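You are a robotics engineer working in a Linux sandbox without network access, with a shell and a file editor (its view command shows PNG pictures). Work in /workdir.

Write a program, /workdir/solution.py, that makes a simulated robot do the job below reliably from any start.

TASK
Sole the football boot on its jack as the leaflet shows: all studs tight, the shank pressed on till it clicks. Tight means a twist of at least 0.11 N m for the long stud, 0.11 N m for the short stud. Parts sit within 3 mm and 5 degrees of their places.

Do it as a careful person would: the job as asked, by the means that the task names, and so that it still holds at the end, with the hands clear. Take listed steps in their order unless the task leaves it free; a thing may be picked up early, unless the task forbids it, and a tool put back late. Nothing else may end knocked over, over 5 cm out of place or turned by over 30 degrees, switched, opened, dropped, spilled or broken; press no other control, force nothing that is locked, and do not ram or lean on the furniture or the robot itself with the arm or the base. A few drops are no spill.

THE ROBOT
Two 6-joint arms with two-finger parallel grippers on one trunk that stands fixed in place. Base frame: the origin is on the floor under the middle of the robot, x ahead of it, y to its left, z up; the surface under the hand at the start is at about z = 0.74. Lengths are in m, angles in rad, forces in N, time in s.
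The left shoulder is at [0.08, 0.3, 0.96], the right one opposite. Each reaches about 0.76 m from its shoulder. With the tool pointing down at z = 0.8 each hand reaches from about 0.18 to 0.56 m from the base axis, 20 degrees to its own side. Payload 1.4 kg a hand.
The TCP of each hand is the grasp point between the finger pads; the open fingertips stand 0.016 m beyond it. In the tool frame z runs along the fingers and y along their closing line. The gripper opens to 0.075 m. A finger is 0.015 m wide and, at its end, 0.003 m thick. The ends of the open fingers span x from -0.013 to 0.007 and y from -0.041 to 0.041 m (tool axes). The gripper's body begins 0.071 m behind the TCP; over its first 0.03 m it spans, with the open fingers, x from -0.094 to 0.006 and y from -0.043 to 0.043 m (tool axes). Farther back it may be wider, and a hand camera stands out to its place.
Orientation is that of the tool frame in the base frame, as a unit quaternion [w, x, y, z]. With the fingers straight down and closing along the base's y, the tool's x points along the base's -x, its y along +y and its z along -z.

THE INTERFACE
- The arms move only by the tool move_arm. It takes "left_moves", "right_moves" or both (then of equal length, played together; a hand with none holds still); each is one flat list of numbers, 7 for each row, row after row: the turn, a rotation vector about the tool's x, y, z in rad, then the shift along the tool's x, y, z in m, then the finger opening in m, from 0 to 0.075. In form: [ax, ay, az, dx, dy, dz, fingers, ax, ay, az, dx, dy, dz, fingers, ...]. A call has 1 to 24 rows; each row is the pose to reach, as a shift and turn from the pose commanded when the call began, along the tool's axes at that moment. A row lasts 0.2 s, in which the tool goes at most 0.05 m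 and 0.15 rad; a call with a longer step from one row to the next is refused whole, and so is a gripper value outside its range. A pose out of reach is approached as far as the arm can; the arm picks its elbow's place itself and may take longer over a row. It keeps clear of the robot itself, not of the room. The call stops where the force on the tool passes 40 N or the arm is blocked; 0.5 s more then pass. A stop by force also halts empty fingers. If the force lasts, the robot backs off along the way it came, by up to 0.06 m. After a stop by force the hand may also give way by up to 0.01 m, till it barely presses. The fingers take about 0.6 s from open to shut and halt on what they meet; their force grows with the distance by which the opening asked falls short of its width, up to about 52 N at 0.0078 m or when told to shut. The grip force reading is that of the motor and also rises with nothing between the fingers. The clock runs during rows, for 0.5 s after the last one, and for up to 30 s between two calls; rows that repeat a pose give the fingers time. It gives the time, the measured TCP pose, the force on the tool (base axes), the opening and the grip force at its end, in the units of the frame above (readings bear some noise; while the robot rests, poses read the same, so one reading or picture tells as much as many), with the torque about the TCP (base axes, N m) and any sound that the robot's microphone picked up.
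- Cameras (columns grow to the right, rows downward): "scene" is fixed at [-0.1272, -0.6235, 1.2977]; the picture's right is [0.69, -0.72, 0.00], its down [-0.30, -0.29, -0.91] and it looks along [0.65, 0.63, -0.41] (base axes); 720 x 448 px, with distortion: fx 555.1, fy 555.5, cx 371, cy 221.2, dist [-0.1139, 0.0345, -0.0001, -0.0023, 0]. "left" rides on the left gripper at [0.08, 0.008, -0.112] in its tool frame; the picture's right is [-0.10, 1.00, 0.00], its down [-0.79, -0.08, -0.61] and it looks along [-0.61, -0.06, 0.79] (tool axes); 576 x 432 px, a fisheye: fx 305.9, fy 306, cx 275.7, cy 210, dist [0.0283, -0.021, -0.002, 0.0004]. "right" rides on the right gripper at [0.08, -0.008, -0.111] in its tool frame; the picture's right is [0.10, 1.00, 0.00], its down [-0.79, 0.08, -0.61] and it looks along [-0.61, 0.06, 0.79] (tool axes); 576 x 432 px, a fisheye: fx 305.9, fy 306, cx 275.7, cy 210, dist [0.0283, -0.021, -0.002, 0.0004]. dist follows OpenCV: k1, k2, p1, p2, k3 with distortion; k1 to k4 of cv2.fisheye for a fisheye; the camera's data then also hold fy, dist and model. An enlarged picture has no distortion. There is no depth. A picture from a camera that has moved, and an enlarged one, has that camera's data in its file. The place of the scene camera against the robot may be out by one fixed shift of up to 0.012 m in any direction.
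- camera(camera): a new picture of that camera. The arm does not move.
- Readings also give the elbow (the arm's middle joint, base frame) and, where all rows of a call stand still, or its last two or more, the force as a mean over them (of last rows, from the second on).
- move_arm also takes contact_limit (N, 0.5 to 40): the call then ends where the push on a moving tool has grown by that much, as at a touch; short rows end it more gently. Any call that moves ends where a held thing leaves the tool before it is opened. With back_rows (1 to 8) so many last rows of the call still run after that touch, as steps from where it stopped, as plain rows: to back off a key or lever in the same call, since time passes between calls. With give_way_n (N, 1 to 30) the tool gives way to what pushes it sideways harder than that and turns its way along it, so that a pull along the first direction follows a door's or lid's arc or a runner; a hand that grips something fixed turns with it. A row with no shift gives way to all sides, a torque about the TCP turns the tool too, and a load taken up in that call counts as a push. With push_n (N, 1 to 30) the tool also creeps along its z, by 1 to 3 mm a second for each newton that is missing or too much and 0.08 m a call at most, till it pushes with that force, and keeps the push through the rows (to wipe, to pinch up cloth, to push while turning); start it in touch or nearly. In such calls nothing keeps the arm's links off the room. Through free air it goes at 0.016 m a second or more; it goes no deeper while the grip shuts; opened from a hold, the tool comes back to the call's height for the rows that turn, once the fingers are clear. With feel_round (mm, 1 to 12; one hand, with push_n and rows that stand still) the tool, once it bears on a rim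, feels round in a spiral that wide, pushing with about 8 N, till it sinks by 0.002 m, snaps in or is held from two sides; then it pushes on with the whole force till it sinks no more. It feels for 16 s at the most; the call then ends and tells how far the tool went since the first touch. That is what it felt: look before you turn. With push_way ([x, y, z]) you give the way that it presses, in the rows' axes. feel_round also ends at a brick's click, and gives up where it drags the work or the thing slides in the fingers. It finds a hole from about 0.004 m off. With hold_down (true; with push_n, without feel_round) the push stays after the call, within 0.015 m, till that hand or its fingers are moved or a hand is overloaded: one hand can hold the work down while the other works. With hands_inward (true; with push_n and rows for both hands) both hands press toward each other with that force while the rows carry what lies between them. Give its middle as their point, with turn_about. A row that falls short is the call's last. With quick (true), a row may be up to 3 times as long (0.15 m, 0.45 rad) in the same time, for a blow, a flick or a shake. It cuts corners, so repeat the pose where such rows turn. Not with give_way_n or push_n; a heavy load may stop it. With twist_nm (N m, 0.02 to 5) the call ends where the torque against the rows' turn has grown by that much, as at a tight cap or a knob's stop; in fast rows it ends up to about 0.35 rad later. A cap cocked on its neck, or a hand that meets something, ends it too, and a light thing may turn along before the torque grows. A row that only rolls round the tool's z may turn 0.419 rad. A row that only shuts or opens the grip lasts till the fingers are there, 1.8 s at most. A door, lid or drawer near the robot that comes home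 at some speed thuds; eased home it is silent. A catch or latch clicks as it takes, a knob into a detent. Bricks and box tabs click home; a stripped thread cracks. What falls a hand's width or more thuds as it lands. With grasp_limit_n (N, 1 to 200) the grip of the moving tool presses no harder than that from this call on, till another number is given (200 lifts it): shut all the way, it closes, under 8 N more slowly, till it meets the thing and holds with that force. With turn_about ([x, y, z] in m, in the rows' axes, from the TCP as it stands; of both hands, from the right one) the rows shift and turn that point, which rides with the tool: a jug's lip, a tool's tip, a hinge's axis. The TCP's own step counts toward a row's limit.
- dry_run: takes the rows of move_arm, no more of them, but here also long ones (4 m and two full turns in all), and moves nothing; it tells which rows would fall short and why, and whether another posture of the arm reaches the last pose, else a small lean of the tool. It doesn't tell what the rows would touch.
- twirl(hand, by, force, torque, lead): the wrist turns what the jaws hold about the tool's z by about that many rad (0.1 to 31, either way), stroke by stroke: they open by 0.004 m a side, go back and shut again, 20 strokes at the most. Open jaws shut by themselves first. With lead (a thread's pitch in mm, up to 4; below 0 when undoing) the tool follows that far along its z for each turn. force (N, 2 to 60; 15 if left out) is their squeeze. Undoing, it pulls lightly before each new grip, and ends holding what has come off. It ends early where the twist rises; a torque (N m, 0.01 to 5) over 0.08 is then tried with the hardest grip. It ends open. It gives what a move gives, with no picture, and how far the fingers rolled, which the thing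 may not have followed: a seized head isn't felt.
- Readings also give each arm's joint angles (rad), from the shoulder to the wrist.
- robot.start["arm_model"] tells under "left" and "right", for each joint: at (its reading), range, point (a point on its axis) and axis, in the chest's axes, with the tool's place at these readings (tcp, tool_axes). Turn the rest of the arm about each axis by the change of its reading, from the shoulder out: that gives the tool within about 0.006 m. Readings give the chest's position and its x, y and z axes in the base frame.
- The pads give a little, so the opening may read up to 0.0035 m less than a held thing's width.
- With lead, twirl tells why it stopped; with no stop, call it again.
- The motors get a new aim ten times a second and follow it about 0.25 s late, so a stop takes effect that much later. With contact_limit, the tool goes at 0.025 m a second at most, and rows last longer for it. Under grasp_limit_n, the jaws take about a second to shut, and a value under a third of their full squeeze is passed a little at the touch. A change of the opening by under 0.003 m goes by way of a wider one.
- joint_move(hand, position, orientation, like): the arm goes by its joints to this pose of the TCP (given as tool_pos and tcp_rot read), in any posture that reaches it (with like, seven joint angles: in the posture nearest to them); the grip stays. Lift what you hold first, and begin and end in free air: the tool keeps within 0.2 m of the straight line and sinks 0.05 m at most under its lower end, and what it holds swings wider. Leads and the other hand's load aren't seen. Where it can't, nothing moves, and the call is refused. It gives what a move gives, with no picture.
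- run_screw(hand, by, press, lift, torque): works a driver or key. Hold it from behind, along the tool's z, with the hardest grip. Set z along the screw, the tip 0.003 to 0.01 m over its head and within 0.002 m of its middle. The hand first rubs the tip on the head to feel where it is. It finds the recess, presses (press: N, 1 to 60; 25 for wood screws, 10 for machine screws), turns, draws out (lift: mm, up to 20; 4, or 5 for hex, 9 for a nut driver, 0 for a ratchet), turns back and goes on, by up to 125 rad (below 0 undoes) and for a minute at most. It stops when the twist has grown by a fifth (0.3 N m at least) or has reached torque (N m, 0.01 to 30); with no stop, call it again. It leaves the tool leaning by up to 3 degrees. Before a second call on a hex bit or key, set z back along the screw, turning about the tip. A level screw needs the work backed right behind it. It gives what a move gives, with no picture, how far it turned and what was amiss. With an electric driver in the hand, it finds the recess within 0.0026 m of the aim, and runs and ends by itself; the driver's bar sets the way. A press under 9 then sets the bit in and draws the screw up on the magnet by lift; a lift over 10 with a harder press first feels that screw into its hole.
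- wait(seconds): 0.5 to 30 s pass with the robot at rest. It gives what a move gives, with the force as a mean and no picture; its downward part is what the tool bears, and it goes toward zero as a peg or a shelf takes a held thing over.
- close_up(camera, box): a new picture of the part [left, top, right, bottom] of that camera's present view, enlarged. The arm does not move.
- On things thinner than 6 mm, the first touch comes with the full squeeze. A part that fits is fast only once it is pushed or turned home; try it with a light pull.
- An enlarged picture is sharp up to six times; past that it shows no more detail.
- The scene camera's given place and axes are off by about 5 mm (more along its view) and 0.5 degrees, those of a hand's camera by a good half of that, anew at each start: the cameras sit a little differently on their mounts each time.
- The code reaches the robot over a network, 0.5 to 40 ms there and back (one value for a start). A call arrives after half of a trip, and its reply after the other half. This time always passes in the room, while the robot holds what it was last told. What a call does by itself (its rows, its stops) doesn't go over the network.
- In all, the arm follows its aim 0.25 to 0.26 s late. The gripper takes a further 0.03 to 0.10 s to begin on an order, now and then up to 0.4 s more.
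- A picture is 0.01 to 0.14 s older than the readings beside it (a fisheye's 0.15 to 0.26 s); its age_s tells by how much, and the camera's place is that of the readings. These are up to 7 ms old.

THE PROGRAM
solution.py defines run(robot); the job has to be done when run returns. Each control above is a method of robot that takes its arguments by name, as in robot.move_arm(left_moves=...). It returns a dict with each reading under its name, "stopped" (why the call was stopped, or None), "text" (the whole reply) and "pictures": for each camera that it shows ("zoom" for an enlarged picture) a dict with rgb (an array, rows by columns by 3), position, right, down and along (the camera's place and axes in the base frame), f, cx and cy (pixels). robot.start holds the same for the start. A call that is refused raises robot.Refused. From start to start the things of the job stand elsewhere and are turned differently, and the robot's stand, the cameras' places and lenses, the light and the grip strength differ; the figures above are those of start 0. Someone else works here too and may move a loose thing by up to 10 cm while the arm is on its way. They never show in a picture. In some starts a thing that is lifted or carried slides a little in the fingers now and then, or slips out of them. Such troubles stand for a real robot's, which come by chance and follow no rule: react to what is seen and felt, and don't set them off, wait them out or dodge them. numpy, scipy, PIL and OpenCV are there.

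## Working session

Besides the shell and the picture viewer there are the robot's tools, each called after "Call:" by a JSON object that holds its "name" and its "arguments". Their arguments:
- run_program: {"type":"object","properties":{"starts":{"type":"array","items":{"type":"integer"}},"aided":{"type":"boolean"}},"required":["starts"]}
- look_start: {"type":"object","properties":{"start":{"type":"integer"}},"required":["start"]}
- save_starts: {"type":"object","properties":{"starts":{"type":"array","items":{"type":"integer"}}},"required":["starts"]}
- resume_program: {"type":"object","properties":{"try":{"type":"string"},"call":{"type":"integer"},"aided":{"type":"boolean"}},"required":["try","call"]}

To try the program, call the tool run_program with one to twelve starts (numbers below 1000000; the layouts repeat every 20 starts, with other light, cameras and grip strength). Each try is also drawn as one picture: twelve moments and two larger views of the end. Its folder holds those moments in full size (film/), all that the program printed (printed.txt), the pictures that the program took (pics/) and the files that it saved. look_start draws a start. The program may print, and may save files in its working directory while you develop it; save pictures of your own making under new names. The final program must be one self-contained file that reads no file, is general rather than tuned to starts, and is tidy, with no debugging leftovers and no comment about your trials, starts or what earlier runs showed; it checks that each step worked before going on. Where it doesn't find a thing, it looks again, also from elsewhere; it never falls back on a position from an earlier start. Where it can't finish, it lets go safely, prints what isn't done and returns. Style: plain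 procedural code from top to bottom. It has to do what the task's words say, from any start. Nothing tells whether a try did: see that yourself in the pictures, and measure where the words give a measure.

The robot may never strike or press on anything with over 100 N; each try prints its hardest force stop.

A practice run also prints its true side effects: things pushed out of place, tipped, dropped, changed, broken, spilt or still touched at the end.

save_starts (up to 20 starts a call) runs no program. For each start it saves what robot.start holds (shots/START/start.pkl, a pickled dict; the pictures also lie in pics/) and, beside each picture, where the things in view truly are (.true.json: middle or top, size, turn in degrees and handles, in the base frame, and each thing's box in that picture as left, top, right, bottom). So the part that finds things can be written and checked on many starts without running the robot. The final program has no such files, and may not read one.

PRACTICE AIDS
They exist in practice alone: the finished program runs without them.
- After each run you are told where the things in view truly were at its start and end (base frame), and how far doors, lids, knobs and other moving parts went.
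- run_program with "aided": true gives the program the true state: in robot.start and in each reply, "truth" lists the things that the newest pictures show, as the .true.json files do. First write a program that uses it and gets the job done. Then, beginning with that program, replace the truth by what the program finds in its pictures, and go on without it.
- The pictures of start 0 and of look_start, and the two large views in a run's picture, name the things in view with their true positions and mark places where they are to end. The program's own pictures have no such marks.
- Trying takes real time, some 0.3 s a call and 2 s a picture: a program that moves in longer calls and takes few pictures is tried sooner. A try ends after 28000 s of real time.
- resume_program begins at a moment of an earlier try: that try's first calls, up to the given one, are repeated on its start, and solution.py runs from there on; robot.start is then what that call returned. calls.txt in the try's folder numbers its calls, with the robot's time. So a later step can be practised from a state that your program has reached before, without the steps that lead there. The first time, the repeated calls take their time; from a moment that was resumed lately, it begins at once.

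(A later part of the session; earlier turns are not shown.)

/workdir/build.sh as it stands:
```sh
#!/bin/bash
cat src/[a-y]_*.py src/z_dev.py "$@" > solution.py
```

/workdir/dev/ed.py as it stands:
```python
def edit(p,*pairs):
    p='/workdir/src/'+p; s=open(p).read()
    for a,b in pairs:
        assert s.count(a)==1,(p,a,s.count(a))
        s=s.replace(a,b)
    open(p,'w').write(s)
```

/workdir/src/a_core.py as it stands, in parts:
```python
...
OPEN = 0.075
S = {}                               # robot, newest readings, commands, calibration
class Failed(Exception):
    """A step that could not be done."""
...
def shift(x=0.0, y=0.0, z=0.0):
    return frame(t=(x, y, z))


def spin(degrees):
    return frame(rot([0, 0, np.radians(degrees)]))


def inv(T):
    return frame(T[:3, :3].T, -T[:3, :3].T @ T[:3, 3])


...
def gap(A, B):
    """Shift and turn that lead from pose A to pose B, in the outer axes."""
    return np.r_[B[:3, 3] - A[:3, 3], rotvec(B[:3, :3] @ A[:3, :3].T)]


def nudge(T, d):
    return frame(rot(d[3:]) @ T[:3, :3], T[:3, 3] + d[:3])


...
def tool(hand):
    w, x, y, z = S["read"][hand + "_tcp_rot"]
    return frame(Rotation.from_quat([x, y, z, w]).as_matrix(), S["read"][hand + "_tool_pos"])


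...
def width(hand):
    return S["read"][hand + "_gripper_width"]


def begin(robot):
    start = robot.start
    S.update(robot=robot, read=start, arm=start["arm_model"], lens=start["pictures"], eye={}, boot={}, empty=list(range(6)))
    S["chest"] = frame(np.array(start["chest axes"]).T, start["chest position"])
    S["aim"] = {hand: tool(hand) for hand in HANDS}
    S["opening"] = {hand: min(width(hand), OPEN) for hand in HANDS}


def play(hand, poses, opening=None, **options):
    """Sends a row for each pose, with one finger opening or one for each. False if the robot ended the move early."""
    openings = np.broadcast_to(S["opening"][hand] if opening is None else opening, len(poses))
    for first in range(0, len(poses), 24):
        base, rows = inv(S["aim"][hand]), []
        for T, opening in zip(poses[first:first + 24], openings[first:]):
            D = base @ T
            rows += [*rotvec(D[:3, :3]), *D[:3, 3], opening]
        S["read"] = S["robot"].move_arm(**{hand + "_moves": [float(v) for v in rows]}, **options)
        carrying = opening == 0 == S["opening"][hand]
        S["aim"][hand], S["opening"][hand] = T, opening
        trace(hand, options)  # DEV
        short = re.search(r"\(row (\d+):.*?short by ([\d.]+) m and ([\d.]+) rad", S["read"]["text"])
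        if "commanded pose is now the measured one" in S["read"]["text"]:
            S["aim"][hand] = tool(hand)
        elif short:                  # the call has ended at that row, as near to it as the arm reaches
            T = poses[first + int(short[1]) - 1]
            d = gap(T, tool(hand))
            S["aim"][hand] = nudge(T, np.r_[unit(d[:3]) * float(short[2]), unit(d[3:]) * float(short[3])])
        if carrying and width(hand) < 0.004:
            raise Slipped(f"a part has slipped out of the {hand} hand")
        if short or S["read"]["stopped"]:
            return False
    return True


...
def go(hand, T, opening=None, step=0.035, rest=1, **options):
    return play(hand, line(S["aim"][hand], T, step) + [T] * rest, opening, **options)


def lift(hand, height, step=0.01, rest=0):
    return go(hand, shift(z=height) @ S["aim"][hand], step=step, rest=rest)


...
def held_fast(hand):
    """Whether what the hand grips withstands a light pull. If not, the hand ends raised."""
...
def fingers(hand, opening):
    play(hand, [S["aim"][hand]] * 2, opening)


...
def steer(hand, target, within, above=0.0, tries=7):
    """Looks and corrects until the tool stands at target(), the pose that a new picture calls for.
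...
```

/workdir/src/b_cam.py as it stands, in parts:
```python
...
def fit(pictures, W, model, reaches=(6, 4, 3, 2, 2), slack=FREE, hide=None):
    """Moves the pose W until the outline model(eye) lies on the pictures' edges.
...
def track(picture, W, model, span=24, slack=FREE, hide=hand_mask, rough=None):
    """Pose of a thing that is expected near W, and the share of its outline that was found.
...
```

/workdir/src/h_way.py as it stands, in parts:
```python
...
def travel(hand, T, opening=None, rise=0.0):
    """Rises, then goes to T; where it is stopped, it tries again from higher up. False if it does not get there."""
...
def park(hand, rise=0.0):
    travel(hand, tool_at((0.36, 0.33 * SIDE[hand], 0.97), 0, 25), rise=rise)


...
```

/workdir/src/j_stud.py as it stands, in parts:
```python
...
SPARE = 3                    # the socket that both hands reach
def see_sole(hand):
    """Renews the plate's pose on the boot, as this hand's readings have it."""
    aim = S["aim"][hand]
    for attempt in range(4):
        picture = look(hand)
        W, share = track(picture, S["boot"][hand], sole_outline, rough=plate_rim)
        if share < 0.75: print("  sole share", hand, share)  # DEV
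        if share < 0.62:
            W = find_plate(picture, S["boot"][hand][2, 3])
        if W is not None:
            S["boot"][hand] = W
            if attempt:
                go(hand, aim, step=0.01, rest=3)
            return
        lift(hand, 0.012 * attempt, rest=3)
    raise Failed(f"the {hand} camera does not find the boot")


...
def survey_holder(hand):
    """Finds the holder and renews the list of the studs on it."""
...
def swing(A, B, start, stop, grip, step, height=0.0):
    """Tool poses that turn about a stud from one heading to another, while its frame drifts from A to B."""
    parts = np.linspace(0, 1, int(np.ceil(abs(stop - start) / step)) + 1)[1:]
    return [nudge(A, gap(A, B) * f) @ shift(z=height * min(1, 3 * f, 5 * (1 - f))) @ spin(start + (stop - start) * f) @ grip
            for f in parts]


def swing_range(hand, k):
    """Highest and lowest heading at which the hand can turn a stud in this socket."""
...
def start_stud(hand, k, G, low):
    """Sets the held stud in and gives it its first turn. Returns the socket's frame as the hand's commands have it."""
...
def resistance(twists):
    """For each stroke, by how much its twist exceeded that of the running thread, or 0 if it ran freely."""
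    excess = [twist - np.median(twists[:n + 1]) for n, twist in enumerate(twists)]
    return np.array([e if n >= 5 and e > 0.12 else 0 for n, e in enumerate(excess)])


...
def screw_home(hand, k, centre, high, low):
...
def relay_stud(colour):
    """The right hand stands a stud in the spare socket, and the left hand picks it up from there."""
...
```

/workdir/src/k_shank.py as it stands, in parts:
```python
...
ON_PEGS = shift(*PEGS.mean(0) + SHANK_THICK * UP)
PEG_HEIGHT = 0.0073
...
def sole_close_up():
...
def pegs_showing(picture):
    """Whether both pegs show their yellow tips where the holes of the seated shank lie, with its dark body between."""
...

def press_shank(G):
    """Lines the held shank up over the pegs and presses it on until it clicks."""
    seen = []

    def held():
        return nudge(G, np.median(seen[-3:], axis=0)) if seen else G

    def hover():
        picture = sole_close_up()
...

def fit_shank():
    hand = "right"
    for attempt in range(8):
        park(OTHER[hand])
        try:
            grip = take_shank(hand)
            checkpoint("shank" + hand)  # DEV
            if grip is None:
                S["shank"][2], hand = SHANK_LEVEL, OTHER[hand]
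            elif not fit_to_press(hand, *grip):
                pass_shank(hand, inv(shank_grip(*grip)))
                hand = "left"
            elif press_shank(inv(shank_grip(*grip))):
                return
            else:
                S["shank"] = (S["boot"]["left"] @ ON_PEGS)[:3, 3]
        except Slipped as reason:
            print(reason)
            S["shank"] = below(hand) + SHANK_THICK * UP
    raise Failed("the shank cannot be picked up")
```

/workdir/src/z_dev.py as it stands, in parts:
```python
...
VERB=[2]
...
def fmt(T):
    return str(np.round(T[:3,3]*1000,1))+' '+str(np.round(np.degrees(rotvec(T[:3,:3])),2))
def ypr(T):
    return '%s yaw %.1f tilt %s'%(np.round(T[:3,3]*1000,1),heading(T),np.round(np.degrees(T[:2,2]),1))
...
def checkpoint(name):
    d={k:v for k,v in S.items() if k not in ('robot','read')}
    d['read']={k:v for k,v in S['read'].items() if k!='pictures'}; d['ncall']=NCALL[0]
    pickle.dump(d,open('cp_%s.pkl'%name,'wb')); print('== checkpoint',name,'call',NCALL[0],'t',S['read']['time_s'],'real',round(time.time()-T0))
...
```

Call:
{"name": "run_program", "arguments": {"starts": [82,84,87,89]}}

```text
start 82: the program ran to its end; ended at 1186 s after 610 calls; force stops 0; side effects: none; picture: runs/037_start82/film.png
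truly, at the start (base frame, m): sole plate middle [0.423, 0.385, 0.761], turned -29.0 degrees; long stud middle [0.432, -0.207, 0.76], turned -91.0 degrees; long stud middle [0.481, -0.257, 0.76], turned -91.0 degrees; short stud middle [0.433, -0.157, 0.758], turned -91.0 degrees; short stud middle [0.431, -0.257, 0.758], turned -91.0 degrees; short stud middle [0.483, -0.157, 0.758], turned -91.0 degrees; short stud middle [0.482, -0.207, 0.758], turned -91.0 degrees; shank middle [0.608, -0.208, 0.744], turned -82.0 degrees; plate rest middle [0.421, 0.389, 0.747], turned -29.0 degrees; stud holder middle [0.457, -0.207, 0.747], turned -91.0 degrees; football boot middle [0.538, 0.087, 0.833], turned -90.0 degrees; leaflet middle [0.777, -0.173, 0.873], turned -79.0 degrees
truly, at the end (base frame, m): sole plate middle [0.538, 0.086, 0.909], turned -91.0 degrees; long stud middle [0.56, 0.184, 0.915], turned -69.0 degrees; long stud middle [0.521, 0.185, 0.915], turned -44.0 degrees; short stud middle [0.566, 0.052, 0.913], turned -75.0 degrees; short stud middle [0.508, -0.003, 0.913], turned -64.0 degrees; short stud middle [0.51, 0.053, 0.913], turned -107.0 degrees; short stud middle [0.556, -0.003, 0.913], turned -57.0 degrees; shank middle [0.546, 0.116, 0.913], turned -90.0 degrees; plate rest middle [0.421, 0.389, 0.747], turned -29.0 degrees; stud holder middle [0.448, -0.203, 0.747], turned -92.0 degrees; football boot middle [0.537, 0.086, 0.833], turned -91.0 degrees
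24, 0.66] turned 2184 range 87 -21 54.6
== checkpoint home5 call 547 t 1094.5 real 2079
== checkpoint doneshortstuds call 547 t 1094.5 real 2079
 locate shank_outline [ 605.4 -206.2  742.8] yaw 93.9 tilt [ 1.1 -0.6] 0.86 1.0 0.0012807905462961422
 shank right [ 605.4 -206.2  742.8] yaw 93.9 tilt [ 1.1 -0.6] [(-90, 0, 30), (-90, 0, 35), (-90, 0, 42), (0, -40, 30)]
   miss [  3.7  -6.5 -26.9  35.9   5.3  28. ]
   miss [ 0.4  0.7 -6.6  9.1  0.1  6.5]
   miss [-0.2  1.2  1.5  4.9 -0.3  7.2]
   miss [-1.1  0.3 -1.4  0.5  5.1  5.2]
   miss [ 0.5  0.2  1.7  1.4 -2.5  6.4]
  down [ 0.  -0.  -0.2  0.9 -2.6  8.3]
  on closing [ 0.2 -0.1  0.5] [ 0.15  0.36 -0.66] 0.0687
== checkpoint shankright call 563 t 1116.5 real 2113
 spot [380. 120. 748.] yaw -75.0 tilt [0. 0.] 0.8596590074074811
 locate shank_outline [380.4 110.  752.3] yaw 107.5 tilt [-1.1  1.2] 0.86 1.0 0.00199259721320172
 shank left [380.4 110.  752.3] yaw 107.5 tilt [-1.1  1.2] [(-90, 0, 30), (180, 0, 30), (180, 0, 35), (180, 0, 42)]
   miss [  1.2   0.7 -30.5 -29.3  10.   -4.1]
   miss [-1.6  6.6 -7.1 13.5  7.1  1. ]
   miss [ 0.6  0.5 -3.7  1.8  6.6  5.3]
   miss [-1.  -0.5 -2.  -1.1  0.4 -3. ]
   miss [-0.5  0.6 -1.2 -4.2 -4.6 -5.2]
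  down [ 0.3 -0.4  1.1 -4.2 -4.6 -5.2]
  on closing [ 0.6  0.2 -0. ] [ 0.05 -0.25  0.49] 0.0687
== checkpoint shankleft call 588 t 1156.5 real 2166
  shank [ 2.1 -6.5 46.7] yaw -0.9 tilt [-0.6 -0.2] 0.92 in hand [-0.2 -0.2  1.5] [ 0.34 -0.26 -0.24]
   miss [  7.4   0.4 -36.3  10.1   4.7  16.4]
  shank [-0.1  1.4  7.4] yaw -0.1 tilt [0.3 1.1] 0.91 in hand [-0.2 -0.3  1.5] [ 0.33 -0.35 -0.45]
   miss [ -1.8   0.1   2.9  -5.8 -19.    1. ]
  shank [ 0.4  1.  10.8] yaw -1.0 tilt [-0.7 -2. ] 0.83 in hand [-0.3 -1.   2.1] [ 2.28 -0.79 -1.09]
   miss [-1.6  0.4  0.1  4.4  2.4  5.5]
  shank [-0.7 -0.3 10.9] yaw -1.9 tilt [-1.2 -3.7] 0.81 in hand [-0.4 -1.2  2.4] [ 4.12 -1.63 -2.22]
   miss [ 0.4 -0.7 -0.1  5.  34.  10.8]
  shank [-0.2  0.1 10.2] yaw 0.3 tilt [-0.1  1.3] 0.94 in hand [-0.2 -0.3  1.5] [ 0.34 -0.43 -0.68]
   miss [ 0.6 -0.3 -0.5  7.7 11.6  1.6]
== checkpoint pegs call 599 t 1170.9 real 2197
l t=1175.0 err [-0.2  1.8  2.5] lag [  5   3   5 -10   5   1] F [2.8, -0.8, 4.6] T [-0.16, -0.15, 0.0] w 0.0687 57.0 heard: snap
  pressed 2 True
  pegs [np.float64(1.0), np.float64(1.0), np.float64(0.0), np.float64(0.0), np.float64(0.0)]
== checkpoint doneshank call 608 t 1180.2 real 2218
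The plate lies on the boot, all studs are tight, and the shank has clicked on.
real time 2223

start 84: the program ran to its end; ended at 1149 s after 555 calls; force stops 0; side effects: none; picture: runs/037_start84/film.png
truly, at the start (base frame, m): sole plate middle [0.598, 0.353, 0.761], turned -11.0 degrees; long stud middle [0.387, -0.209, 0.76], turned -56.0 degrees; long stud middle [0.456, -0.223, 0.76], turned -56.0 degrees; short stud middle [0.358, -0.168, 0.758], turned -56.0 degrees; short stud middle [0.415, -0.251, 0.758], turned -56.0 degrees; short stud middle [0.4, -0.14, 0.758], turned -56.0 degrees; short stud middle [0.428, -0.181, 0.758], turned -56.0 degrees; shank middle [0.604, -0.187, 0.744], turned -96.0 degrees; stud holder middle [0.407, -0.195, 0.747], turned -56.0 degrees; football boot middle [0.538, 0.087, 0.833], turned -90.0 degrees; plate rest middle [0.595, 0.356, 0.747], turned -11.0 degrees; leaflet middle [0.797, -0.197, 0.873], turned -76.0 degrees
truly, at the end (base frame, m): sole plate middle [0.538, 0.086, 0.909], turned -91.0 degrees; long stud middle [0.561, 0.184, 0.915], turned -14.0 degrees; long stud middle [0.521, 0.185, 0.915], turned -38.0 degrees; short stud middle [0.508, -0.003, 0.913], turned -36.0 degrees; short stud middle [0.556, -0.004, 0.913], turned -18.0 degrees; short stud middle [0.566, 0.052, 0.913], turned -38.0 degrees; short stud middle [0.51, 0.053, 0.913], turned -14.0 degrees; shank middle [0.546, 0.116, 0.913], turned -91.0 degrees; stud holder middle [0.4, -0.189, 0.747], turned -56.0 degrees; football boot middle [0.537, 0.086, 0.833], turned -91.0 degrees; plate rest middle [0.595, 0.356, 0.747], turned -11.0 degrees
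08, 0.33, 0.56] turned 2184 range 87 -21 51.2
== checkpoint home5 call 492 t 1055.3 real 1923
== checkpoint doneshortstuds call 492 t 1055.3 real 1923
 locate shank_outline [ 604.  -188.   746.7] yaw 84.2 tilt [0.1 0.6] 0.84 1.0 0.0014432087767580317
 shank right [ 604.  -188.   746.7] yaw 84.2 tilt [0.1 0.6] [(-90, 0, 30), (-90, 0, 35), (-90, 0, 42), (0, -30, 30)]
   miss [  0.2  -2.9 -31.5  -3.7  13.6  -8.9]
   miss [-1.7  0.5 -5.8  0.7 13.5  4.7]
   miss [ 1.8  1.7  0.6  0.1 -6.7  2.7]
   miss [ 1.5 -0.4  0.6  2.4 -1.5  1.2]
   miss [-0.4  0.3 -0.2 -1.6  3.1 -4.7]
  down [-0.9 -0.5  0.9 -1.5  5.6 -4.7]
  on closing [ 0.7 -0.4  0.2] [-0.32  0.04  0.07] 0.0686
== checkpoint shankright call 508 t 1077.9 real 1956
 spot [380. 120. 748.] yaw -75.0 tilt [0. 0.] 0.8596590074074811
 locate shank_outline [382.2 104.9 757.9] yaw 107.9 tilt [-0.9  1.1] 0.82 0.97 0.002054398880336307
 shank left [382.2 104.9 757.9] yaw 107.9 tilt [-0.9  1.1] [(-90, 0, 30), (180, 0, 30), (180, 0, 35), (180, 0, 42)]
   miss [ -3.2  -0.4 -35.8 -37.6 -18.    0.4]
   miss [ -1.4   6.1  -5.5 -10.7  16.2 -16.5]
   miss [-0.1  0.7 -3.8 -1.  -8.1 -2.4]
   miss [ 0.7 -0.8 -1.1  2.8 -1.1 -0.9]
   miss [-0.5  0.6 -1.2 -0.2  0.4 -5.2]
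  down [-0.4  0.4  1.4 -0.2  0.4 -5.2]
  on closing [-0.5 -0.3  0. ] [-0.35 -0.34  0.94] 0.0687
== checkpoint shankleft call 533 t 1118.9 real 2009
  shank [ 3.6 -7.5 51.8] yaw -0.8 tilt [-0.  -0.5] 0.94 in hand [-0.2 -0.2  1.8] [ 0.6  -0.04 -0.12]
   miss [  9.6   1.4 -41.2  -0.4   9.4  13.6]
  shank [-2.7  4.3  9.1] yaw 0.3 tilt [0.4 1.4] 0.94 in hand [-0.2 -0.3  1.9] [ 0.36 -0.04 -0.1 ]
   miss [ -4.5  -2.6   1.   -7.1 -23.   -4.3]
  shank [-1.1  1.  15. ] yaw -0.2 tilt [-0.1  0.1] 0.92 in hand [-0.3 -0.2  1.8] [ 0.43 -0.17 -0.39]
   miss [-0.8 -1.2 -4.6 -1.  -1.6 -1. ]
  shank [ 1.2  0.  10.3] yaw 0.2 tilt [-0.1 -0.1] 0.91 in hand [-0.2 -0.4  2. ] [0.3  0.01 0.01]
   miss [-0.1  1.2  0.   2.5  2.3 -0.8]
  shank [ 0.2 -0.3  9.4] yaw 0.0 tilt [-0.   0.4] 0.94 in hand [-0.2 -0.3  1.9] [ 0.29 -0.08 -0.16]
   miss [ 0.2  0.3  0.9  0.5 -6.2 -0.5]
== checkpoint pegs call 544 t 1133.6 real 2038
l t=1137.9 err [0.5 1.5 4.9] lag [  2   0  21 -22  -2   1] F [4.7, -0.9, 3.2] T [0.11, 0.22, 0.0] w 0.0687 51.7 heard: snap
  pressed 2 True
  pegs [np.float64(1.0), np.float64(1.0), np.float64(0.0), np.float64(0.0), np.float64(0.0)]
== checkpoint doneshank call 553 t 1143.2 real 2059
The plate lies on the boot, all studs are tight, and the shank has clicked on.
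real time 2064

start 87: the program ran to its end; ended at 1255 s after 613 calls; force stops 0; side effects: none; picture: runs/037_start87/film.png
truly, at the start (base frame, m): sole plate middle [0.554, 0.419, 0.761], turned 7.0 degrees; long stud middle [0.445, -0.18, 0.76], turned -118.0 degrees; long stud middle [0.466, -0.248, 0.76], turned -118.0 degrees; short stud middle [0.468, -0.136, 0.758], turned -118.0 degrees; short stud middle [0.422, -0.224, 0.758], turned -118.0 degrees; short stud middle [0.513, -0.159, 0.758], turned -118.0 degrees; short stud middle [0.489, -0.204, 0.758], turned -118.0 degrees; shank middle [0.599, -0.195, 0.744], turned -96.0 degrees; stud holder middle [0.467, -0.192, 0.747], turned -118.0 degrees; plate rest middle [0.551, 0.421, 0.747], turned 7.0 degrees; football boot middle [0.538, 0.087, 0.833], turned -90.0 degrees; leaflet middle [0.792, -0.142, 0.873], turned -96.0 degrees
truly, at the end (base frame, m): sole plate middle [0.537, 0.086, 0.909], turned -90.0 degrees; long stud middle [0.561, 0.185, 0.915], turned -100.0 degrees; long stud middle [0.521, 0.185, 0.915], turned -126.0 degrees; short stud middle [0.566, 0.052, 0.913], turned -130.0 degrees; short stud middle [0.508, -0.003, 0.913], turned -89.0 degrees; short stud middle [0.556, -0.003, 0.913], turned -141.0 degrees; short stud middle [0.51, 0.053, 0.913], turned -109.0 degrees; shank middle [0.545, 0.117, 0.914], turned 90.0 degrees; stud holder middle [0.459, -0.189, 0.747], turned -117.0 degrees; plate rest middle [0.551, 0.421, 0.747], turned 7.0 degrees; football boot middle [0.537, 0.086, 0.833], turned -91.0 degrees
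t [380. 120. 748.] yaw -75.0 tilt [0. 0.] 0.8579033807772689
 locate shank_outline [380.7 121.6 746.4] yaw 106.8 tilt [ 0.  -1.1] 0.88 0.98 0.0021723402538095056
 shank left [380.7 121.6 746.4] yaw 106.8 tilt [ 0.  -1.1] [(-90, 0, 30), (180, 10, 30), (180, 0, 30), (180, 10, 35)]
 locate shank_outline [378.8  68.  747.3] yaw 107.1 tilt [ 0.5 -1.7] 0.89 1.0 0.00233978385052953
 shank left [378.8  68.  747.3] yaw 107.1 tilt [ 0.5 -1.7] [(180, 0, 30), (180, 0, 35), (180, 0, 42), (180, 0, 48)]
   miss [  3.1  -4.5 -38.8   7.1  24.8 -13.8]
   miss [ -3.    0.1 -15.3 -22.8  32.1   4.4]
   miss [  1.2  -0.1  -0.7  -0.  -16.5   2.6]
  on closing [-0.3  1.5  0.3] [-0.65  0.17 -0.17] 0.0206
== checkpoint shankleft call 568 t 1189.8 real 2125
 spot [380. 120. 748.] yaw 15.0 tilt [0. 0.] 0.7959064462784156
 locate shank_outline [379.2 122.4 746.7] yaw 14.9 tilt [1.7 0.2] 0.85 0.98 0.00217044582265361
 shank left [379.2 122.4 746.7] yaw 14.9 tilt [1.7 0.2] [(-90, 0, 30), (0, -10, 30), (0, 0, 30), (0, -10, 35)]
   miss [  3.3  -2.4 -31.6  17.2  -7.5   7.2]
   miss [-4.5 -2.  -4.9 15.1 10.3  0.8]
   miss [ 2.  -0.1 -3.5 -5.  -5.8 -6.2]
   miss [-1.  -0.1 -1.2 -0.9  1.3  6.9]
   miss [-0.7 -0.1 -1.2  3.2  0.1  8.6]
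  down [-0.  -0.   2.1  3.5 -2.6  9.2]
  on closing [-0.2 -0.5 -0.3] [-0.4   0.6  -0.82] 0.0687
== checkpoint shankleft call 592 t 1225.7 real 2174
  shank [ 3.2 -0.5 37.5] yaw -0.6 tilt [-0.9  0.3] 0.94 in hand [-0.3  0.8  1.8] [ 0.3  -0.55 -0.58]
   miss [ -0.    3.2 -27.3  15.8  -6.1  10.2]
  shank [-0.3 -1.7 10.5] yaw -0.7 tilt [-0.1  1.2] 0.94 in hand [-0.2  0.2  2.1] [ 0.03 -0.63 -0.91]
   miss [  1.2  -0.4  -0.2   1.  -18.8   9.8]
  shank [ 1.6  0.8 10.8] yaw -0.1 tilt [ 0.1 -0.8] 0.92 in hand [-0.2  0.5  1.9] [ 0.44 -0.57 -0.83]
   miss [-0.7  1.6 -0.4 -1.4 11.2  2.5]
  shank [ 0.7 -0.2  9.8] yaw -0.2 tilt [-0.1  0.5] 0.94 in hand [-0.2  0.4  2. ] [ 0.09 -0.68 -1.04]
   miss [ 0.1  0.7  0.5  0.9 -8.8  1.7]
== checkpoint pegs call 601 t 1238.4 real 2199
l t=1244.0 err [-0.7 -1.5 10.3] lag [ -2   9  24 -27   4  -2] F [1.2, -0.5, 4.0] T [0.18, 0.28, 0.02] w 0.0687 59.8 heard: snap
  pressed 3 True
l t=1246.6 err [-0.7 -1.4  1.3] lag [-2  5 -3  2  1 -3] F [-1.9, 1.4, -1.5] T [-0.02, -0.01, -0.01] w 0.0687 59.6 heard: pop
  pegs [np.float64(0.76), np.float64(0.68), np.float64(0.0), np.float64(0.0), np.float64(0.0)]
== checkpoint doneshank call 611 t 1249.4 real 2226
The plate lies on the boot, all studs are tight, and the shank has clicked on.
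real time 2232

start 89: the program ran to its end; ended at 1206 s after 574 calls; force stops 0; side effects: none; picture: runs/037_start89/film.png
truly, at the start (base frame, m): sole plate middle [0.616, 0.42, 0.761], turned -9.0 degrees; long stud middle [0.446, -0.205, 0.76], turned -83.0 degrees; long stud middle [0.502, -0.248, 0.76], turned -83.0 degrees; short stud middle [0.44, -0.155, 0.758], turned -83.0 degrees; short stud middle [0.452, -0.254, 0.758], turned -83.0 degrees; short stud middle [0.49, -0.149, 0.758], turned -83.0 degrees; short stud middle [0.496, -0.199, 0.758], turned -83.0 degrees; shank middle [0.573, -0.165, 0.744], turned -91.0 degrees; stud holder middle [0.471, -0.202, 0.747], turned -83.0 degrees; football boot middle [0.538, 0.087, 0.833], turned -90.0 degrees; plate rest middle [0.614, 0.423, 0.747], turned -9.0 degrees; leaflet middle [0.742, -0.144, 0.873], turned -90.0 degrees
truly, at the end (base frame, m): sole plate middle [0.537, 0.086, 0.909], turned -90.0 degrees; long stud middle [0.561, 0.184, 0.915], turned -66.0 degrees; long stud middle [0.521, 0.185, 0.915], turned -50.0 degrees; short stud middle [0.566, 0.052, 0.913], turned -68.0 degrees; short stud middle [0.508, -0.003, 0.913], turned -51.0 degrees; short stud middle [0.556, -0.004, 0.913], turned -110.0 degrees; short stud middle [0.51, 0.053, 0.913], turned -73.0 degrees; shank middle [0.545, 0.116, 0.913], turned -90.0 degrees; stud holder middle [0.463, -0.199, 0.747], turned -84.0 degrees; football boot middle [0.537, 0.086, 0.833], turned -91.0 degrees; plate rest middle [0.614, 0.423, 0.747], turned -9.0 degrees; leaflet middle [0.742, -0.144, 0.873], turned -90.0 degrees
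 -0.9 -1.7 -1.3] drift 0.4 elbow 0.85
   end 88 [1.1 1.4 0.4 0.8 2.5 1.2] drift 0.8 elbow 0.897
   end 88 [-3.   0.3  0.1 -0.2  0.5 -0.3] drift 2.3 elbow 0.867
   end 88 [ 0.3  0.2  0.2 -0.3 -1.5  2.4] drift 2.2 elbow 0.902
 twists [0.06, 0.09, 0.07, 0.08, 0.09, 0.11, 0.02, 0.08, 0.06, 0.08, 0.05, 0.1, 0.08, 0.06, 0.06, 0.08, 0.05, 0.05, 0.09, 0.24, 0.26, 0.44] turned 2208 range 88 -20 52.2
== checkpoint home5 call 519 t 1125.1 real 2029
== checkpoint doneshortstuds call 519 t 1125.1 real 2029
 locate shank_outline [ 576.5 -167.3  749. ] yaw 88.1 tilt [-0.8  0.1] 0.86 1.0 0.0013201631888408434
 shank right [ 576.5 -167.3  749. ] yaw 88.1 tilt [-0.8  0.1] [(-90, 0, 30), (-90, 0, 35), (0, -30, 30), (-90, 0, 42)]
   miss [ -1.4   2.  -33.1  -7.    8.6 -11. ]
   miss [-1.8  4.2 -4.6 -7.1 11.2 11.5]
   miss [ 0.8 -0.6 -3.9 -0.2 -4.8 -6.2]
   miss [-0.6  0.8 -1.1  4.4 -0.7  9.5]
   miss [ 0.3  0.8  2.6 -3.4  1.1 -2.8]
  down [ 0.   0.9 -0.7 -0.9  1.1 -4.2]
  on closing [-0.8 -0.1 -0.1] [-0.21 -0.03  0.11] 0.0689
== checkpoint shankright call 535 t 1147.2 real 2061
 spot [380. 120. 748.] yaw -75.0 tilt [0. 0.] 0.8599505889238429
 locate shank_outline [383.8 108.5 752.6] yaw 108.0 tilt [-0.1 -0.4] 0.88 0.98 0.0022195604506971747
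 shank left [383.8 108.5 752.6] yaw 108.0 tilt [-0.1 -0.4] [(-90, 0, 30), (180, 0, 30), (180, 0, 35), (180, 0, 42)]
   miss [  0.7  -0.4 -32.3 -23.3  -0.2   3.2]
   miss [ -3.2   1.3  -5.9   1.7  12.2 -10.7]
   miss [ 0.1 -0.3  0.2 -4.2 -3.8  1.4]
  down [ 0.9 -0.2  1.6 -4.3 -6.3  3.6]
  on closing [ 0.4 -0.1 -0.3] [ 0.26 -0.19  0.2 ] 0.0688
== checkpoint shankleft call 556 t 1181.5 real 2107
  shank [ 5.1 -2.7 46.4] yaw 0.1 tilt [-0.6 -1.4] 0.94 in hand [-0.1  0.8  1.5] [ 0.58 -0.37  0.12]
   miss [  3.5   4.5 -36.   11.3  24.2  -2.8]
  shank [-0.7  1.3  8.3] yaw -0.1 tilt [0.6 1.2] 0.93 in hand [-0.2  0.6  1.6] [ 0.41 -0.44 -0.09]
   miss [ -1.6  -0.6   1.9 -11.6 -20.   -0.5]
  shank [ 0.4  0.3 11.3] yaw -0.3 tilt [-0.3 -0.2] 0.93 in hand [-0.1  0.7  1.6] [ 0.55 -0.46 -0.08]
   miss [-0.2  0.4 -1.   5.3  3.4  5. ]
== checkpoint pegs call 563 t 1190.2 real 2126
l t=1194.5 err [-0.8 -0.1  3.2] lag [ -1  -1  16 -20  -3  -3] F [3.1, -2.6, 2.5] T [0.41, 0.24, 0.14] w 0.0688 51.5 heard: snap
  pressed 2 True
  pegs [np.float64(1.0), np.float64(1.0), np.float64(0.0), np.float64(0.0), np.float64(0.0)]
== checkpoint doneshank call 572 t 1199.6 real 2145
The plate lies on the boot, all studs are tight, and the shank has clicked on.
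real time 2150
```

```bash
cd /workdir && grep -h "heard" runs/0[23]*/printed.txt | sed 's/.*heard/heard/' | sort | uniq -c; grep -c "heard: snap" runs/0[23]*/printed.txt | grep -v ":0"; grep -h "twists\|SNAG\|pull\|share\|slipped\|stop" runs/037*/printed.txt | cut -c1-260
```

```text
      1 heard: pop
     18 heard: snap
      1 heard: snap stops so far: 1, the hardest at 40 N
      1 heard: thud stopped in row 6 (left hand): the held thing left the tool; the commanded pose is now the measured one
      1 heard: thud stopped in row 8 (right hand): the held thing left the tool; the commanded pose is now the measured one
      1 heard: thud, thud, thud
runs/027_start2/printed.txt:1
runs/027_start3/printed.txt:1
runs/027_start4/printed.txt:1
runs/030_start23/printed.txt:1
runs/031_start20/printed.txt:1
runs/031_start30/printed.txt:1
runs/031_start38/printed.txt:1
runs/032_start21/printed.txt:1
runs/032_start28/printed.txt:1
runs/032_start32/printed.txt:1
runs/032_start37/printed.txt:1
runs/033_start41/printed.txt:1
runs/033_start45/printed.txt:1
runs/034_start48/printed.txt:1
runs/036_start71/printed.txt:1
runs/037_start82/printed.txt:1
runs/037_start84/printed.txt:1
runs/037_start87/printed.txt:1
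runs/037_start89/printed.txt:1
  pull [-0.5 -0.4 18.  -1.3 24.2  1.9]
  pull [-3.8  0.6  3.3 -4.4 45.6  3.4]
  sole share left 0.7439393939393939
 twists [0.06, 0.09, 0.11, 0.03, 0.07, 0.05, 0.08, 0.06, 0.06, 0.08, 0.07, 0.06, 0.06, 0.06, 0.04, 0.05, 0.05, 0.07, 0.07, 0.2, 0.54] turned 2184 range 40 -68 57.3
 twists [0.09, 0.11, 0.07, 0.05, 0.1, 0.07, 0.06, 0.07, 0.09, -0.04, 0.05, 0.05, 0.1, 0.1, 0.05, 0.06, 0.06, 0.05, 0.04, 0.17, 0.33, 0.55] turned 2292 range 39 -69 55.0
 twists [0.06, 0.08, 0.05, 0.1, 0.08, 0.06, 0.07, 0.09, 0.09, 0.09, 0.02, 0.05, 0.08, 0.08, 0.07, 0.05, 0.07, 0.1, 0.07, 0.05, 0.07, 0.26, 0.45] turned 2136 range 22 -74 56.7
 twists [0.15, 0.08, 0.06, 0.1, 0.07, 0.1, 0.06, 0.09, 0.1, 0.08, 0.05, 0.07, 0.08, 0.11, 0.07, 0.14, 0.1, 0.1, -0.01, 0.05, 0.03, 0.08, 0.05, 0.04, 0.09, 0.12, 0.07, 0.08, 0.05, 0.28, 0.51] turned 2184 range 74 2 56.1
 twists [0.09, 0.05, 0.09, 0.08, 0.09, 0.11, 0.09, 0.05, 0.06, 0.05, 0.08, 0.09, 0.1, 0.02, 0.1, 0.06, 0.06, 0.07, 0.1, 0.05, 0.08, 0.06, 0.07, 0.01, 0.09, 0.09, 0.08, 0.11, 0.09, 0.29, 0.45] turned 2184 range 67 -5 55.6
 twists [0.1, 0.07, 0.07, 0.07, 0.04, 0.08, 0.09, 0.08, 0.1, 0.11, 0.03, 0.05, 0.1, 0.07, 0.04, 0.08, 0.05, 0.09, 0.02, 0.24, 0.66] turned 2184 range 87 -21 54.6
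  sole share left 0.7465210355987055
 twists [0.07, 0.09, 0.07, 0.07, 0.1, 0.06, 0.08, 0.07, 0.07, 0.07, -0.01, 0.05, 0.03, 0.08, 0.06, 0.07, 0.1, 0.06, 0.06, 0.45, 0.39] turned 2184 range 40 -68 39.3
 twists [0.07, 0.07, 0.05, 0.08, 0.09, 0.07, 0.06, 0.07, 0.09, 0.07, 0.08, 0.08, 0.04, 0.11, 0.12, 0.04, 0.06, 0.04, 0.08, 0.25, 0.38] turned 2184 range 39 -69 51.5
 twists [0.08, 0.07, 0.1, 0.06, 0.05, 0.07, 0.08, 0.1, 0.07, 0.07, 0.05, 0.07, 0.1, 0.02, 0.06, 0.08, 0.02, 0.06, 0.04, 0.06, 0.07, 0.21, 0.48] turned 2136 range 22 -74 48.5
 twists [0.1, 0.07, 0.1, 0.05, 0.07, 0.06, 0.1, 0.07, 0.06, 0.11, 0.08, 0.09, 0.08, 0.08, 0.09, 0.1, 0.05, 0.08, 0.11, 0.09, 0.09, 0.09, 0.08, 0.14, 0.1, 0.09, 0.43, 0.44] turned 2184 range 78 -2 37.7
 twists [0.08, 0.08, 0.11, 0.08, 0.08, 0.12, 0.06, 0.12, 0.12, 0.05, 0.1, 0.11, 0.06, 0.09, 0.06, 0.08, 0.11, 0.09, 0.09, 0.09, 0.09, 0.07, 0.07, 0.1, 0.05, 0.08, 0.09, 0.03, 0.11, 0.39, 0.4] turned 2184 range 67 -5 41.8
 twists [0.06, 0.07, 0.09, 0.11, 0.06, 0.07, 0.09, 0.07, 0.05, 0.06, 0.06, 0.07, 0.09, 0.05, 0.06, 0.05, 0.05, 0.08, 0.08, 0.33, 0.56] turned 2184 range 87 -21 51.2
 twists [0.03, 0.08, 0.07, 0.07, 0.11, 0.08, 0.11, -0.04, 0.06, 0.0, 0.07, 0.07, 0.11, 0.02, 0.05, 0.09, 0.06, 0.09, 0.08, 0.56, 0.45] turned 2184 range 41 -67 47.4
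 twists [0.07, 0.09, 0.05, 0.07, 0.06, 0.08, 0.04, 0.04, 0.07, 0.03, 0.06, 0.08, 0.08, 0.1, 0.03, 0.1, 0.1, 0.08, 0.05, 0.26, 0.35] turned 2184 range 40 -68 60.2
  pull [-1.9  0.1 24.7 -1.8 12.7 -0.7]
 twists [0.09, 0.07, 0.08, 0.08, 0.06, 0.09, 0.02, 0.08, 0.1, 0.08, 0.06, 0.06, 0.12, 0.1, -0.05, 0.07, -0.03, 0.04, 0.06, 0.03, 0.09, 0.06, 0.04, 0.0, 0.11, 0.45, 0.5] turned 2208 range 16 -68 46.9
 twists [0.08, 0.13, 0.07, 0.05, 0.08, 0.07, 0.09, 0.06, 0.06, 0.09, 0.1, 0.11, 0.09, 0.08, 0.09, 0.11, 0.05, 0.07, 0.08, 0.07, 0.08, 0.11, 0.09, 0.07, 0.09, 0.09, 0.08, 0.2, 0.28, 0.4] turned 2176 range 76 0 60.0
 twists [0.09, 0.04, 0.08, 0.06, 0.07, 0.07, 0.08, 0.07, 0.09, 0.08, 0.11, 0.09, 0.05, 0.06, 0.09, 0.08, 0.06, 0.03, 0.06, 0.07, 0.02, 0.07, 0.11, 0.1, 0.09, 0.06, 0.02, 0.07, 0.05, 0.47, 0.53] turned 2184 range 67 -5 47.4
 twists [0.05, 0.07, 0.03, 0.07, 0.04, 0.08, 0.08, 0.04, 0.1, 0.09, 0.1, 0.02, 0.07, 0.06, 0.05, 0.06, 0.1, 0.05, 0.04, 0.55, 0.55] turned 2184 range 88 -20 45.2
  sole share left 0.7432773109243698
 twists [0.04, 0.05, 0.1, 0.09, 0.1, 0.02, 0.09, 0.03, 0.04, 0.06, 0.07, 0.06, 0.04, 0.08, 0.09, 0.07, 0.09, 0.08, 0.04, 0.27, 0.4] turned 2184 range 41 -67 52.1
 twists [0.07, 0.07, 0.09, 0.05, 0.06, 0.08, 0.07, 0.06, 0.08, 0.08, 0.07, 0.09, 0.06, 0.07, 0.07, 0.08, 0.07, 0.1, 0.06, 0.41, 0.43] turned 2184 range 40 -68 32.4
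 twists [0.07, 0.07, 0.04, 0.05, 0.11, 0.06, 0.07, 0.04, 0.08, 0.06, 0.07, -0.02, 0.06, 0.09, 0.04, 0.1, 0.09, 0.08, 0.07, 0.03, 0.1, 0.07, 0.22, 0.45] turned 2140 range 20 -72 51.6
 twists [0.02, 0.12, 0.07, 0.08, 0.05, 0.03, 0.08, 0.12, 0.05, 0.07, 0.08, 0.07, 0.05, 0.1, 0.06, 0.08, 0.07, 0.09, 0.09, 0.1, 0.09, 0.07, 0.02, 0.07, 0.07, 0.1, 0.08, 0.07, 0.06, 0.37, 0.51] turned 2184 range 74 2 39.6
 twists [0.08, 0.08, 0.07, 0.07, 0.04, 0.11, 0.1, 0.07, 0.09, 0.06, 0.08, 0.02, 0.09, 0.08, 0.06, 0.12, 0.08, 0.12, 0.07, 0.08, 0.05, 0.08, 0.11, 0.08, 0.07, 0.05, 0.05, 0.05, 0.11, 0.33, 0.54] turned 2184 range 67 -5 48.9
 twists [0.06, 0.09, 0.07, 0.08, 0.09, 0.11, 0.02, 0.08, 0.06, 0.08, 0.05, 0.1, 0.08, 0.06, 0.06, 0.08, 0.05, 0.05, 0.09, 0.24, 0.26, 0.44] turned 2208 range 88 -20 52.2
```

View /workdir/runs/037_start87/film.png

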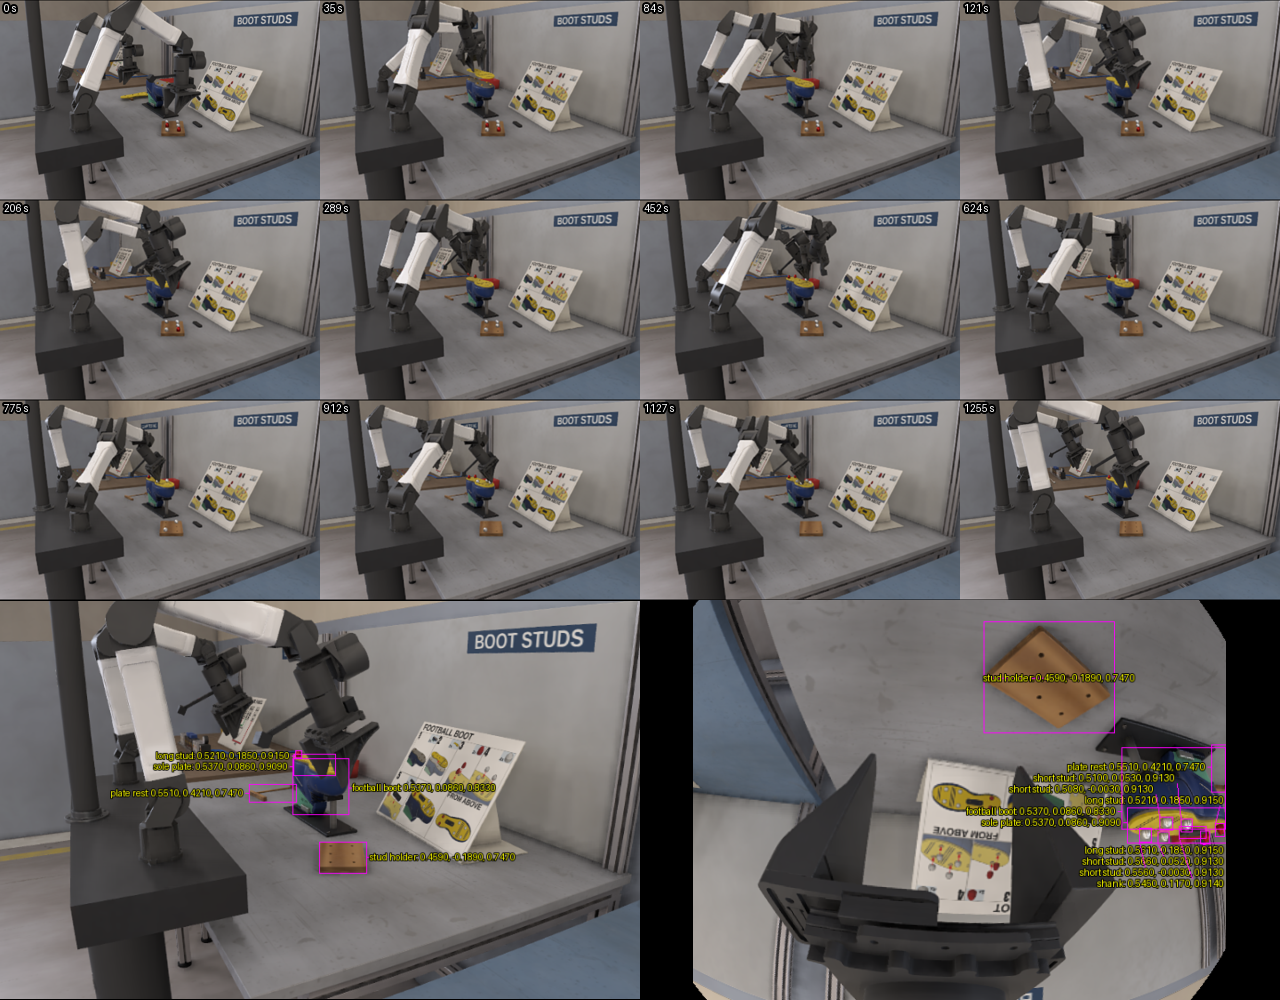

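```bash
cd /workdir && cat dev/e20.py; cat > dev/e_.py <<'E'
from ed import edit
edit('a_core.py',
('''        carrying = opening == 0 == S["opening"][hand]
''','''        S["sounds"] += re.findall("snap|pop", str(S["read"].get("heard")))
        carrying = opening == 0 == S["opening"][hand]
'''),
('''eye={}, boot={}, empty=list(range(6)))
''','''eye={}, boot={})
    S.update(empty=list(range(6)), sounds=[])
'''))
s=open('/workdir/src/k_shank.py').read()
a=s.index('def press_shank'); b=s.index('def fit_shank')
s=s[:a]+'''def latched():
    """Whether the shank has clicked, and has not been heard to pop off since."""
    return S["sounds"][-1:] == ["snap"]


def press_down(steps):
    for step in range(steps):
        if not lift("left", -0.006, 0.002) or latched():
            break
    print("  pressed", step, latched())  # DEV


def press_again(grip):
    """Presses the shank that lies loose on its pegs with the fingertips."""
    fingers("left", 0.016)
    for attempt in range(3):
        if steer("left", lambda: see_sole("left") @ ON_PEGS @ shift(z=0.012) @ grip, (0.002, 0.002)) is not None:
            lined_up = S["aim"]["left"]
            press_down(8 + 2 * attempt)
            go("left", shift(z=0.02) @ lined_up, step=0.01)
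        if latched():
            break
    fingers("left", OPEN)


def press_shank(G):
    """Lines the held shank up over the pegs and presses it on. True once it has clicked and lies free of the hand."""
    seen = []

    def held():
        return nudge(G, np.median(seen[-3:], axis=0)) if seen else G

    def hover():
        picture = sole_close_up()
        expected, slack = picture["tool"] @ held(), (0.004, 0.004, 0.004, 0.05, 0.03, 0.05)
        X, share, _ = fit([picture], expected, shank_outline, (3, 2, 2), slack, hand_mask)
        if share < 0.9:
            X, share = max((X, share), track(picture, expected, shank_outline, 8, slack, rough=shank_rim), key=lambda f: f[1])
        print("  shank", ypr(inv(S["boot"]["left"] @ ON_PEGS) @ X), round(share, 2), "in hand", fmt(inv(G) @ inv(picture["tool"]) @ X))  # DEV
        if share > 0.7:
            seen.append(gap(G, inv(picture["tool"]) @ X))
        return S["boot"]["left"] @ ON_PEGS @ shift(z=PEG_HEIGHT + 0.003) @ inv(held())

    travel("left", S["boot"]["left"] @ ON_PEGS @ shift(z=0.04) @ inv(G), rise=0.03)
    see_sole("left")
    S["sounds"] = []
    for attempt in range(4):
        if steer("left", hover, (0.0008, 0.0015), above=0.004) is None:
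            continue
        checkpoint("pegs")  # DEV
        lined_up = S["aim"]["left"]
        press_down(8 + 2 * attempt)
        if latched():
            break
        go("left", shift(z=-0.013) @ lined_up, step=0.008)
        if pegs_showing(sole_close_up()):
            break
        lift("left", 0.02, rest=2)
    else:
        raise Failed("the shank does not go onto its pegs")
    before_release(lined_up)  # DEV
    fingers("left", OPEN)            # while it still presses: easing off first can lever the shank loose
    go("left", shift(z=0.017) @ lined_up, step=0.008, rest=2)
    if not latched():
        press_again(inv(G))
    see_sole("left")
    return latched() and pegs_showing(sole_close_up())


'''+s[b:]
open('/workdir/src/k_shank.py','w').write(s)
edit('j_stud.py',
('''    """Renews the plate's pose on the boot, as this hand's readings have it."""''','''    """Renews and returns the plate's pose on the boot, as this hand's readings have it."""'''),
('''                go(hand, aim, step=0.01, rest=3)
            return
''','''                go(hand, aim, step=0.01, rest=3)
            return W
'''))
open('/workdir/src/z_dev.py','a').write('def before_release(lined_up): pass\n')
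E
cd dev && python e_.py
```

```text
STEPS=[0,1,3]
def fit_long_studs():
    park("left"); survey_holder("right")
```

```bash
cd /workdir && cat > dev/e22.py <<'E'
STEPS=[0,1,3]
_set_in=set_in
def set_in(hand,k,G,yaw):
    G,c=_set_in(hand,k,G,yaw)
    if k==SPARE:
        pressed=S["aim"][hand]@G@spin(-yaw)
        play(hand, swing(pressed,pressed,yaw,yaw-12,inv(G),4))
        aim=S['aim'][hand]
        fast=held_fast(hand); print('caught',fast)
        if not fast: go(hand,aim,step=0.004,rest=2)
    return G,c
_is_tight=is_tight; DONE=set()
def is_tight(twists):
    key='a' if len(twists)==4 else 'b' if np.count_nonzero(resistance(twists))==1 else None
    if key and key not in DONE:
        DONE.add(key); raise Snagged
    return _is_tight(twists)
def fit_long_studs():
    park("left"); survey_holder("right")
    G=relay_stud('red'); print('relayed',fmt(tool('left')@G),fmt(S['aim']['left']@G),width('left'))
    high, low = swing_range('left', 0)
    centre = start_stud('left', 0, G, low)
    S["empty"].remove(0)
    screw_home('left', 0, centre, high, low)
def before_release(lined_up):
    VERB[0]=1
    go('left',shift(z=-0.016)@lined_up,step=0.008)
    for i in range(30):
        lift('left',0.003,0.003)
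        if not latched(): break
    print('popped after',i,latched())
    go('left',shift(z=-0.006)@lined_up,step=0.004,rest=2)
    VERB[0]=0
E
./build.sh dev/e22.py && python -c "import solution"
```

```text
(no output)
```

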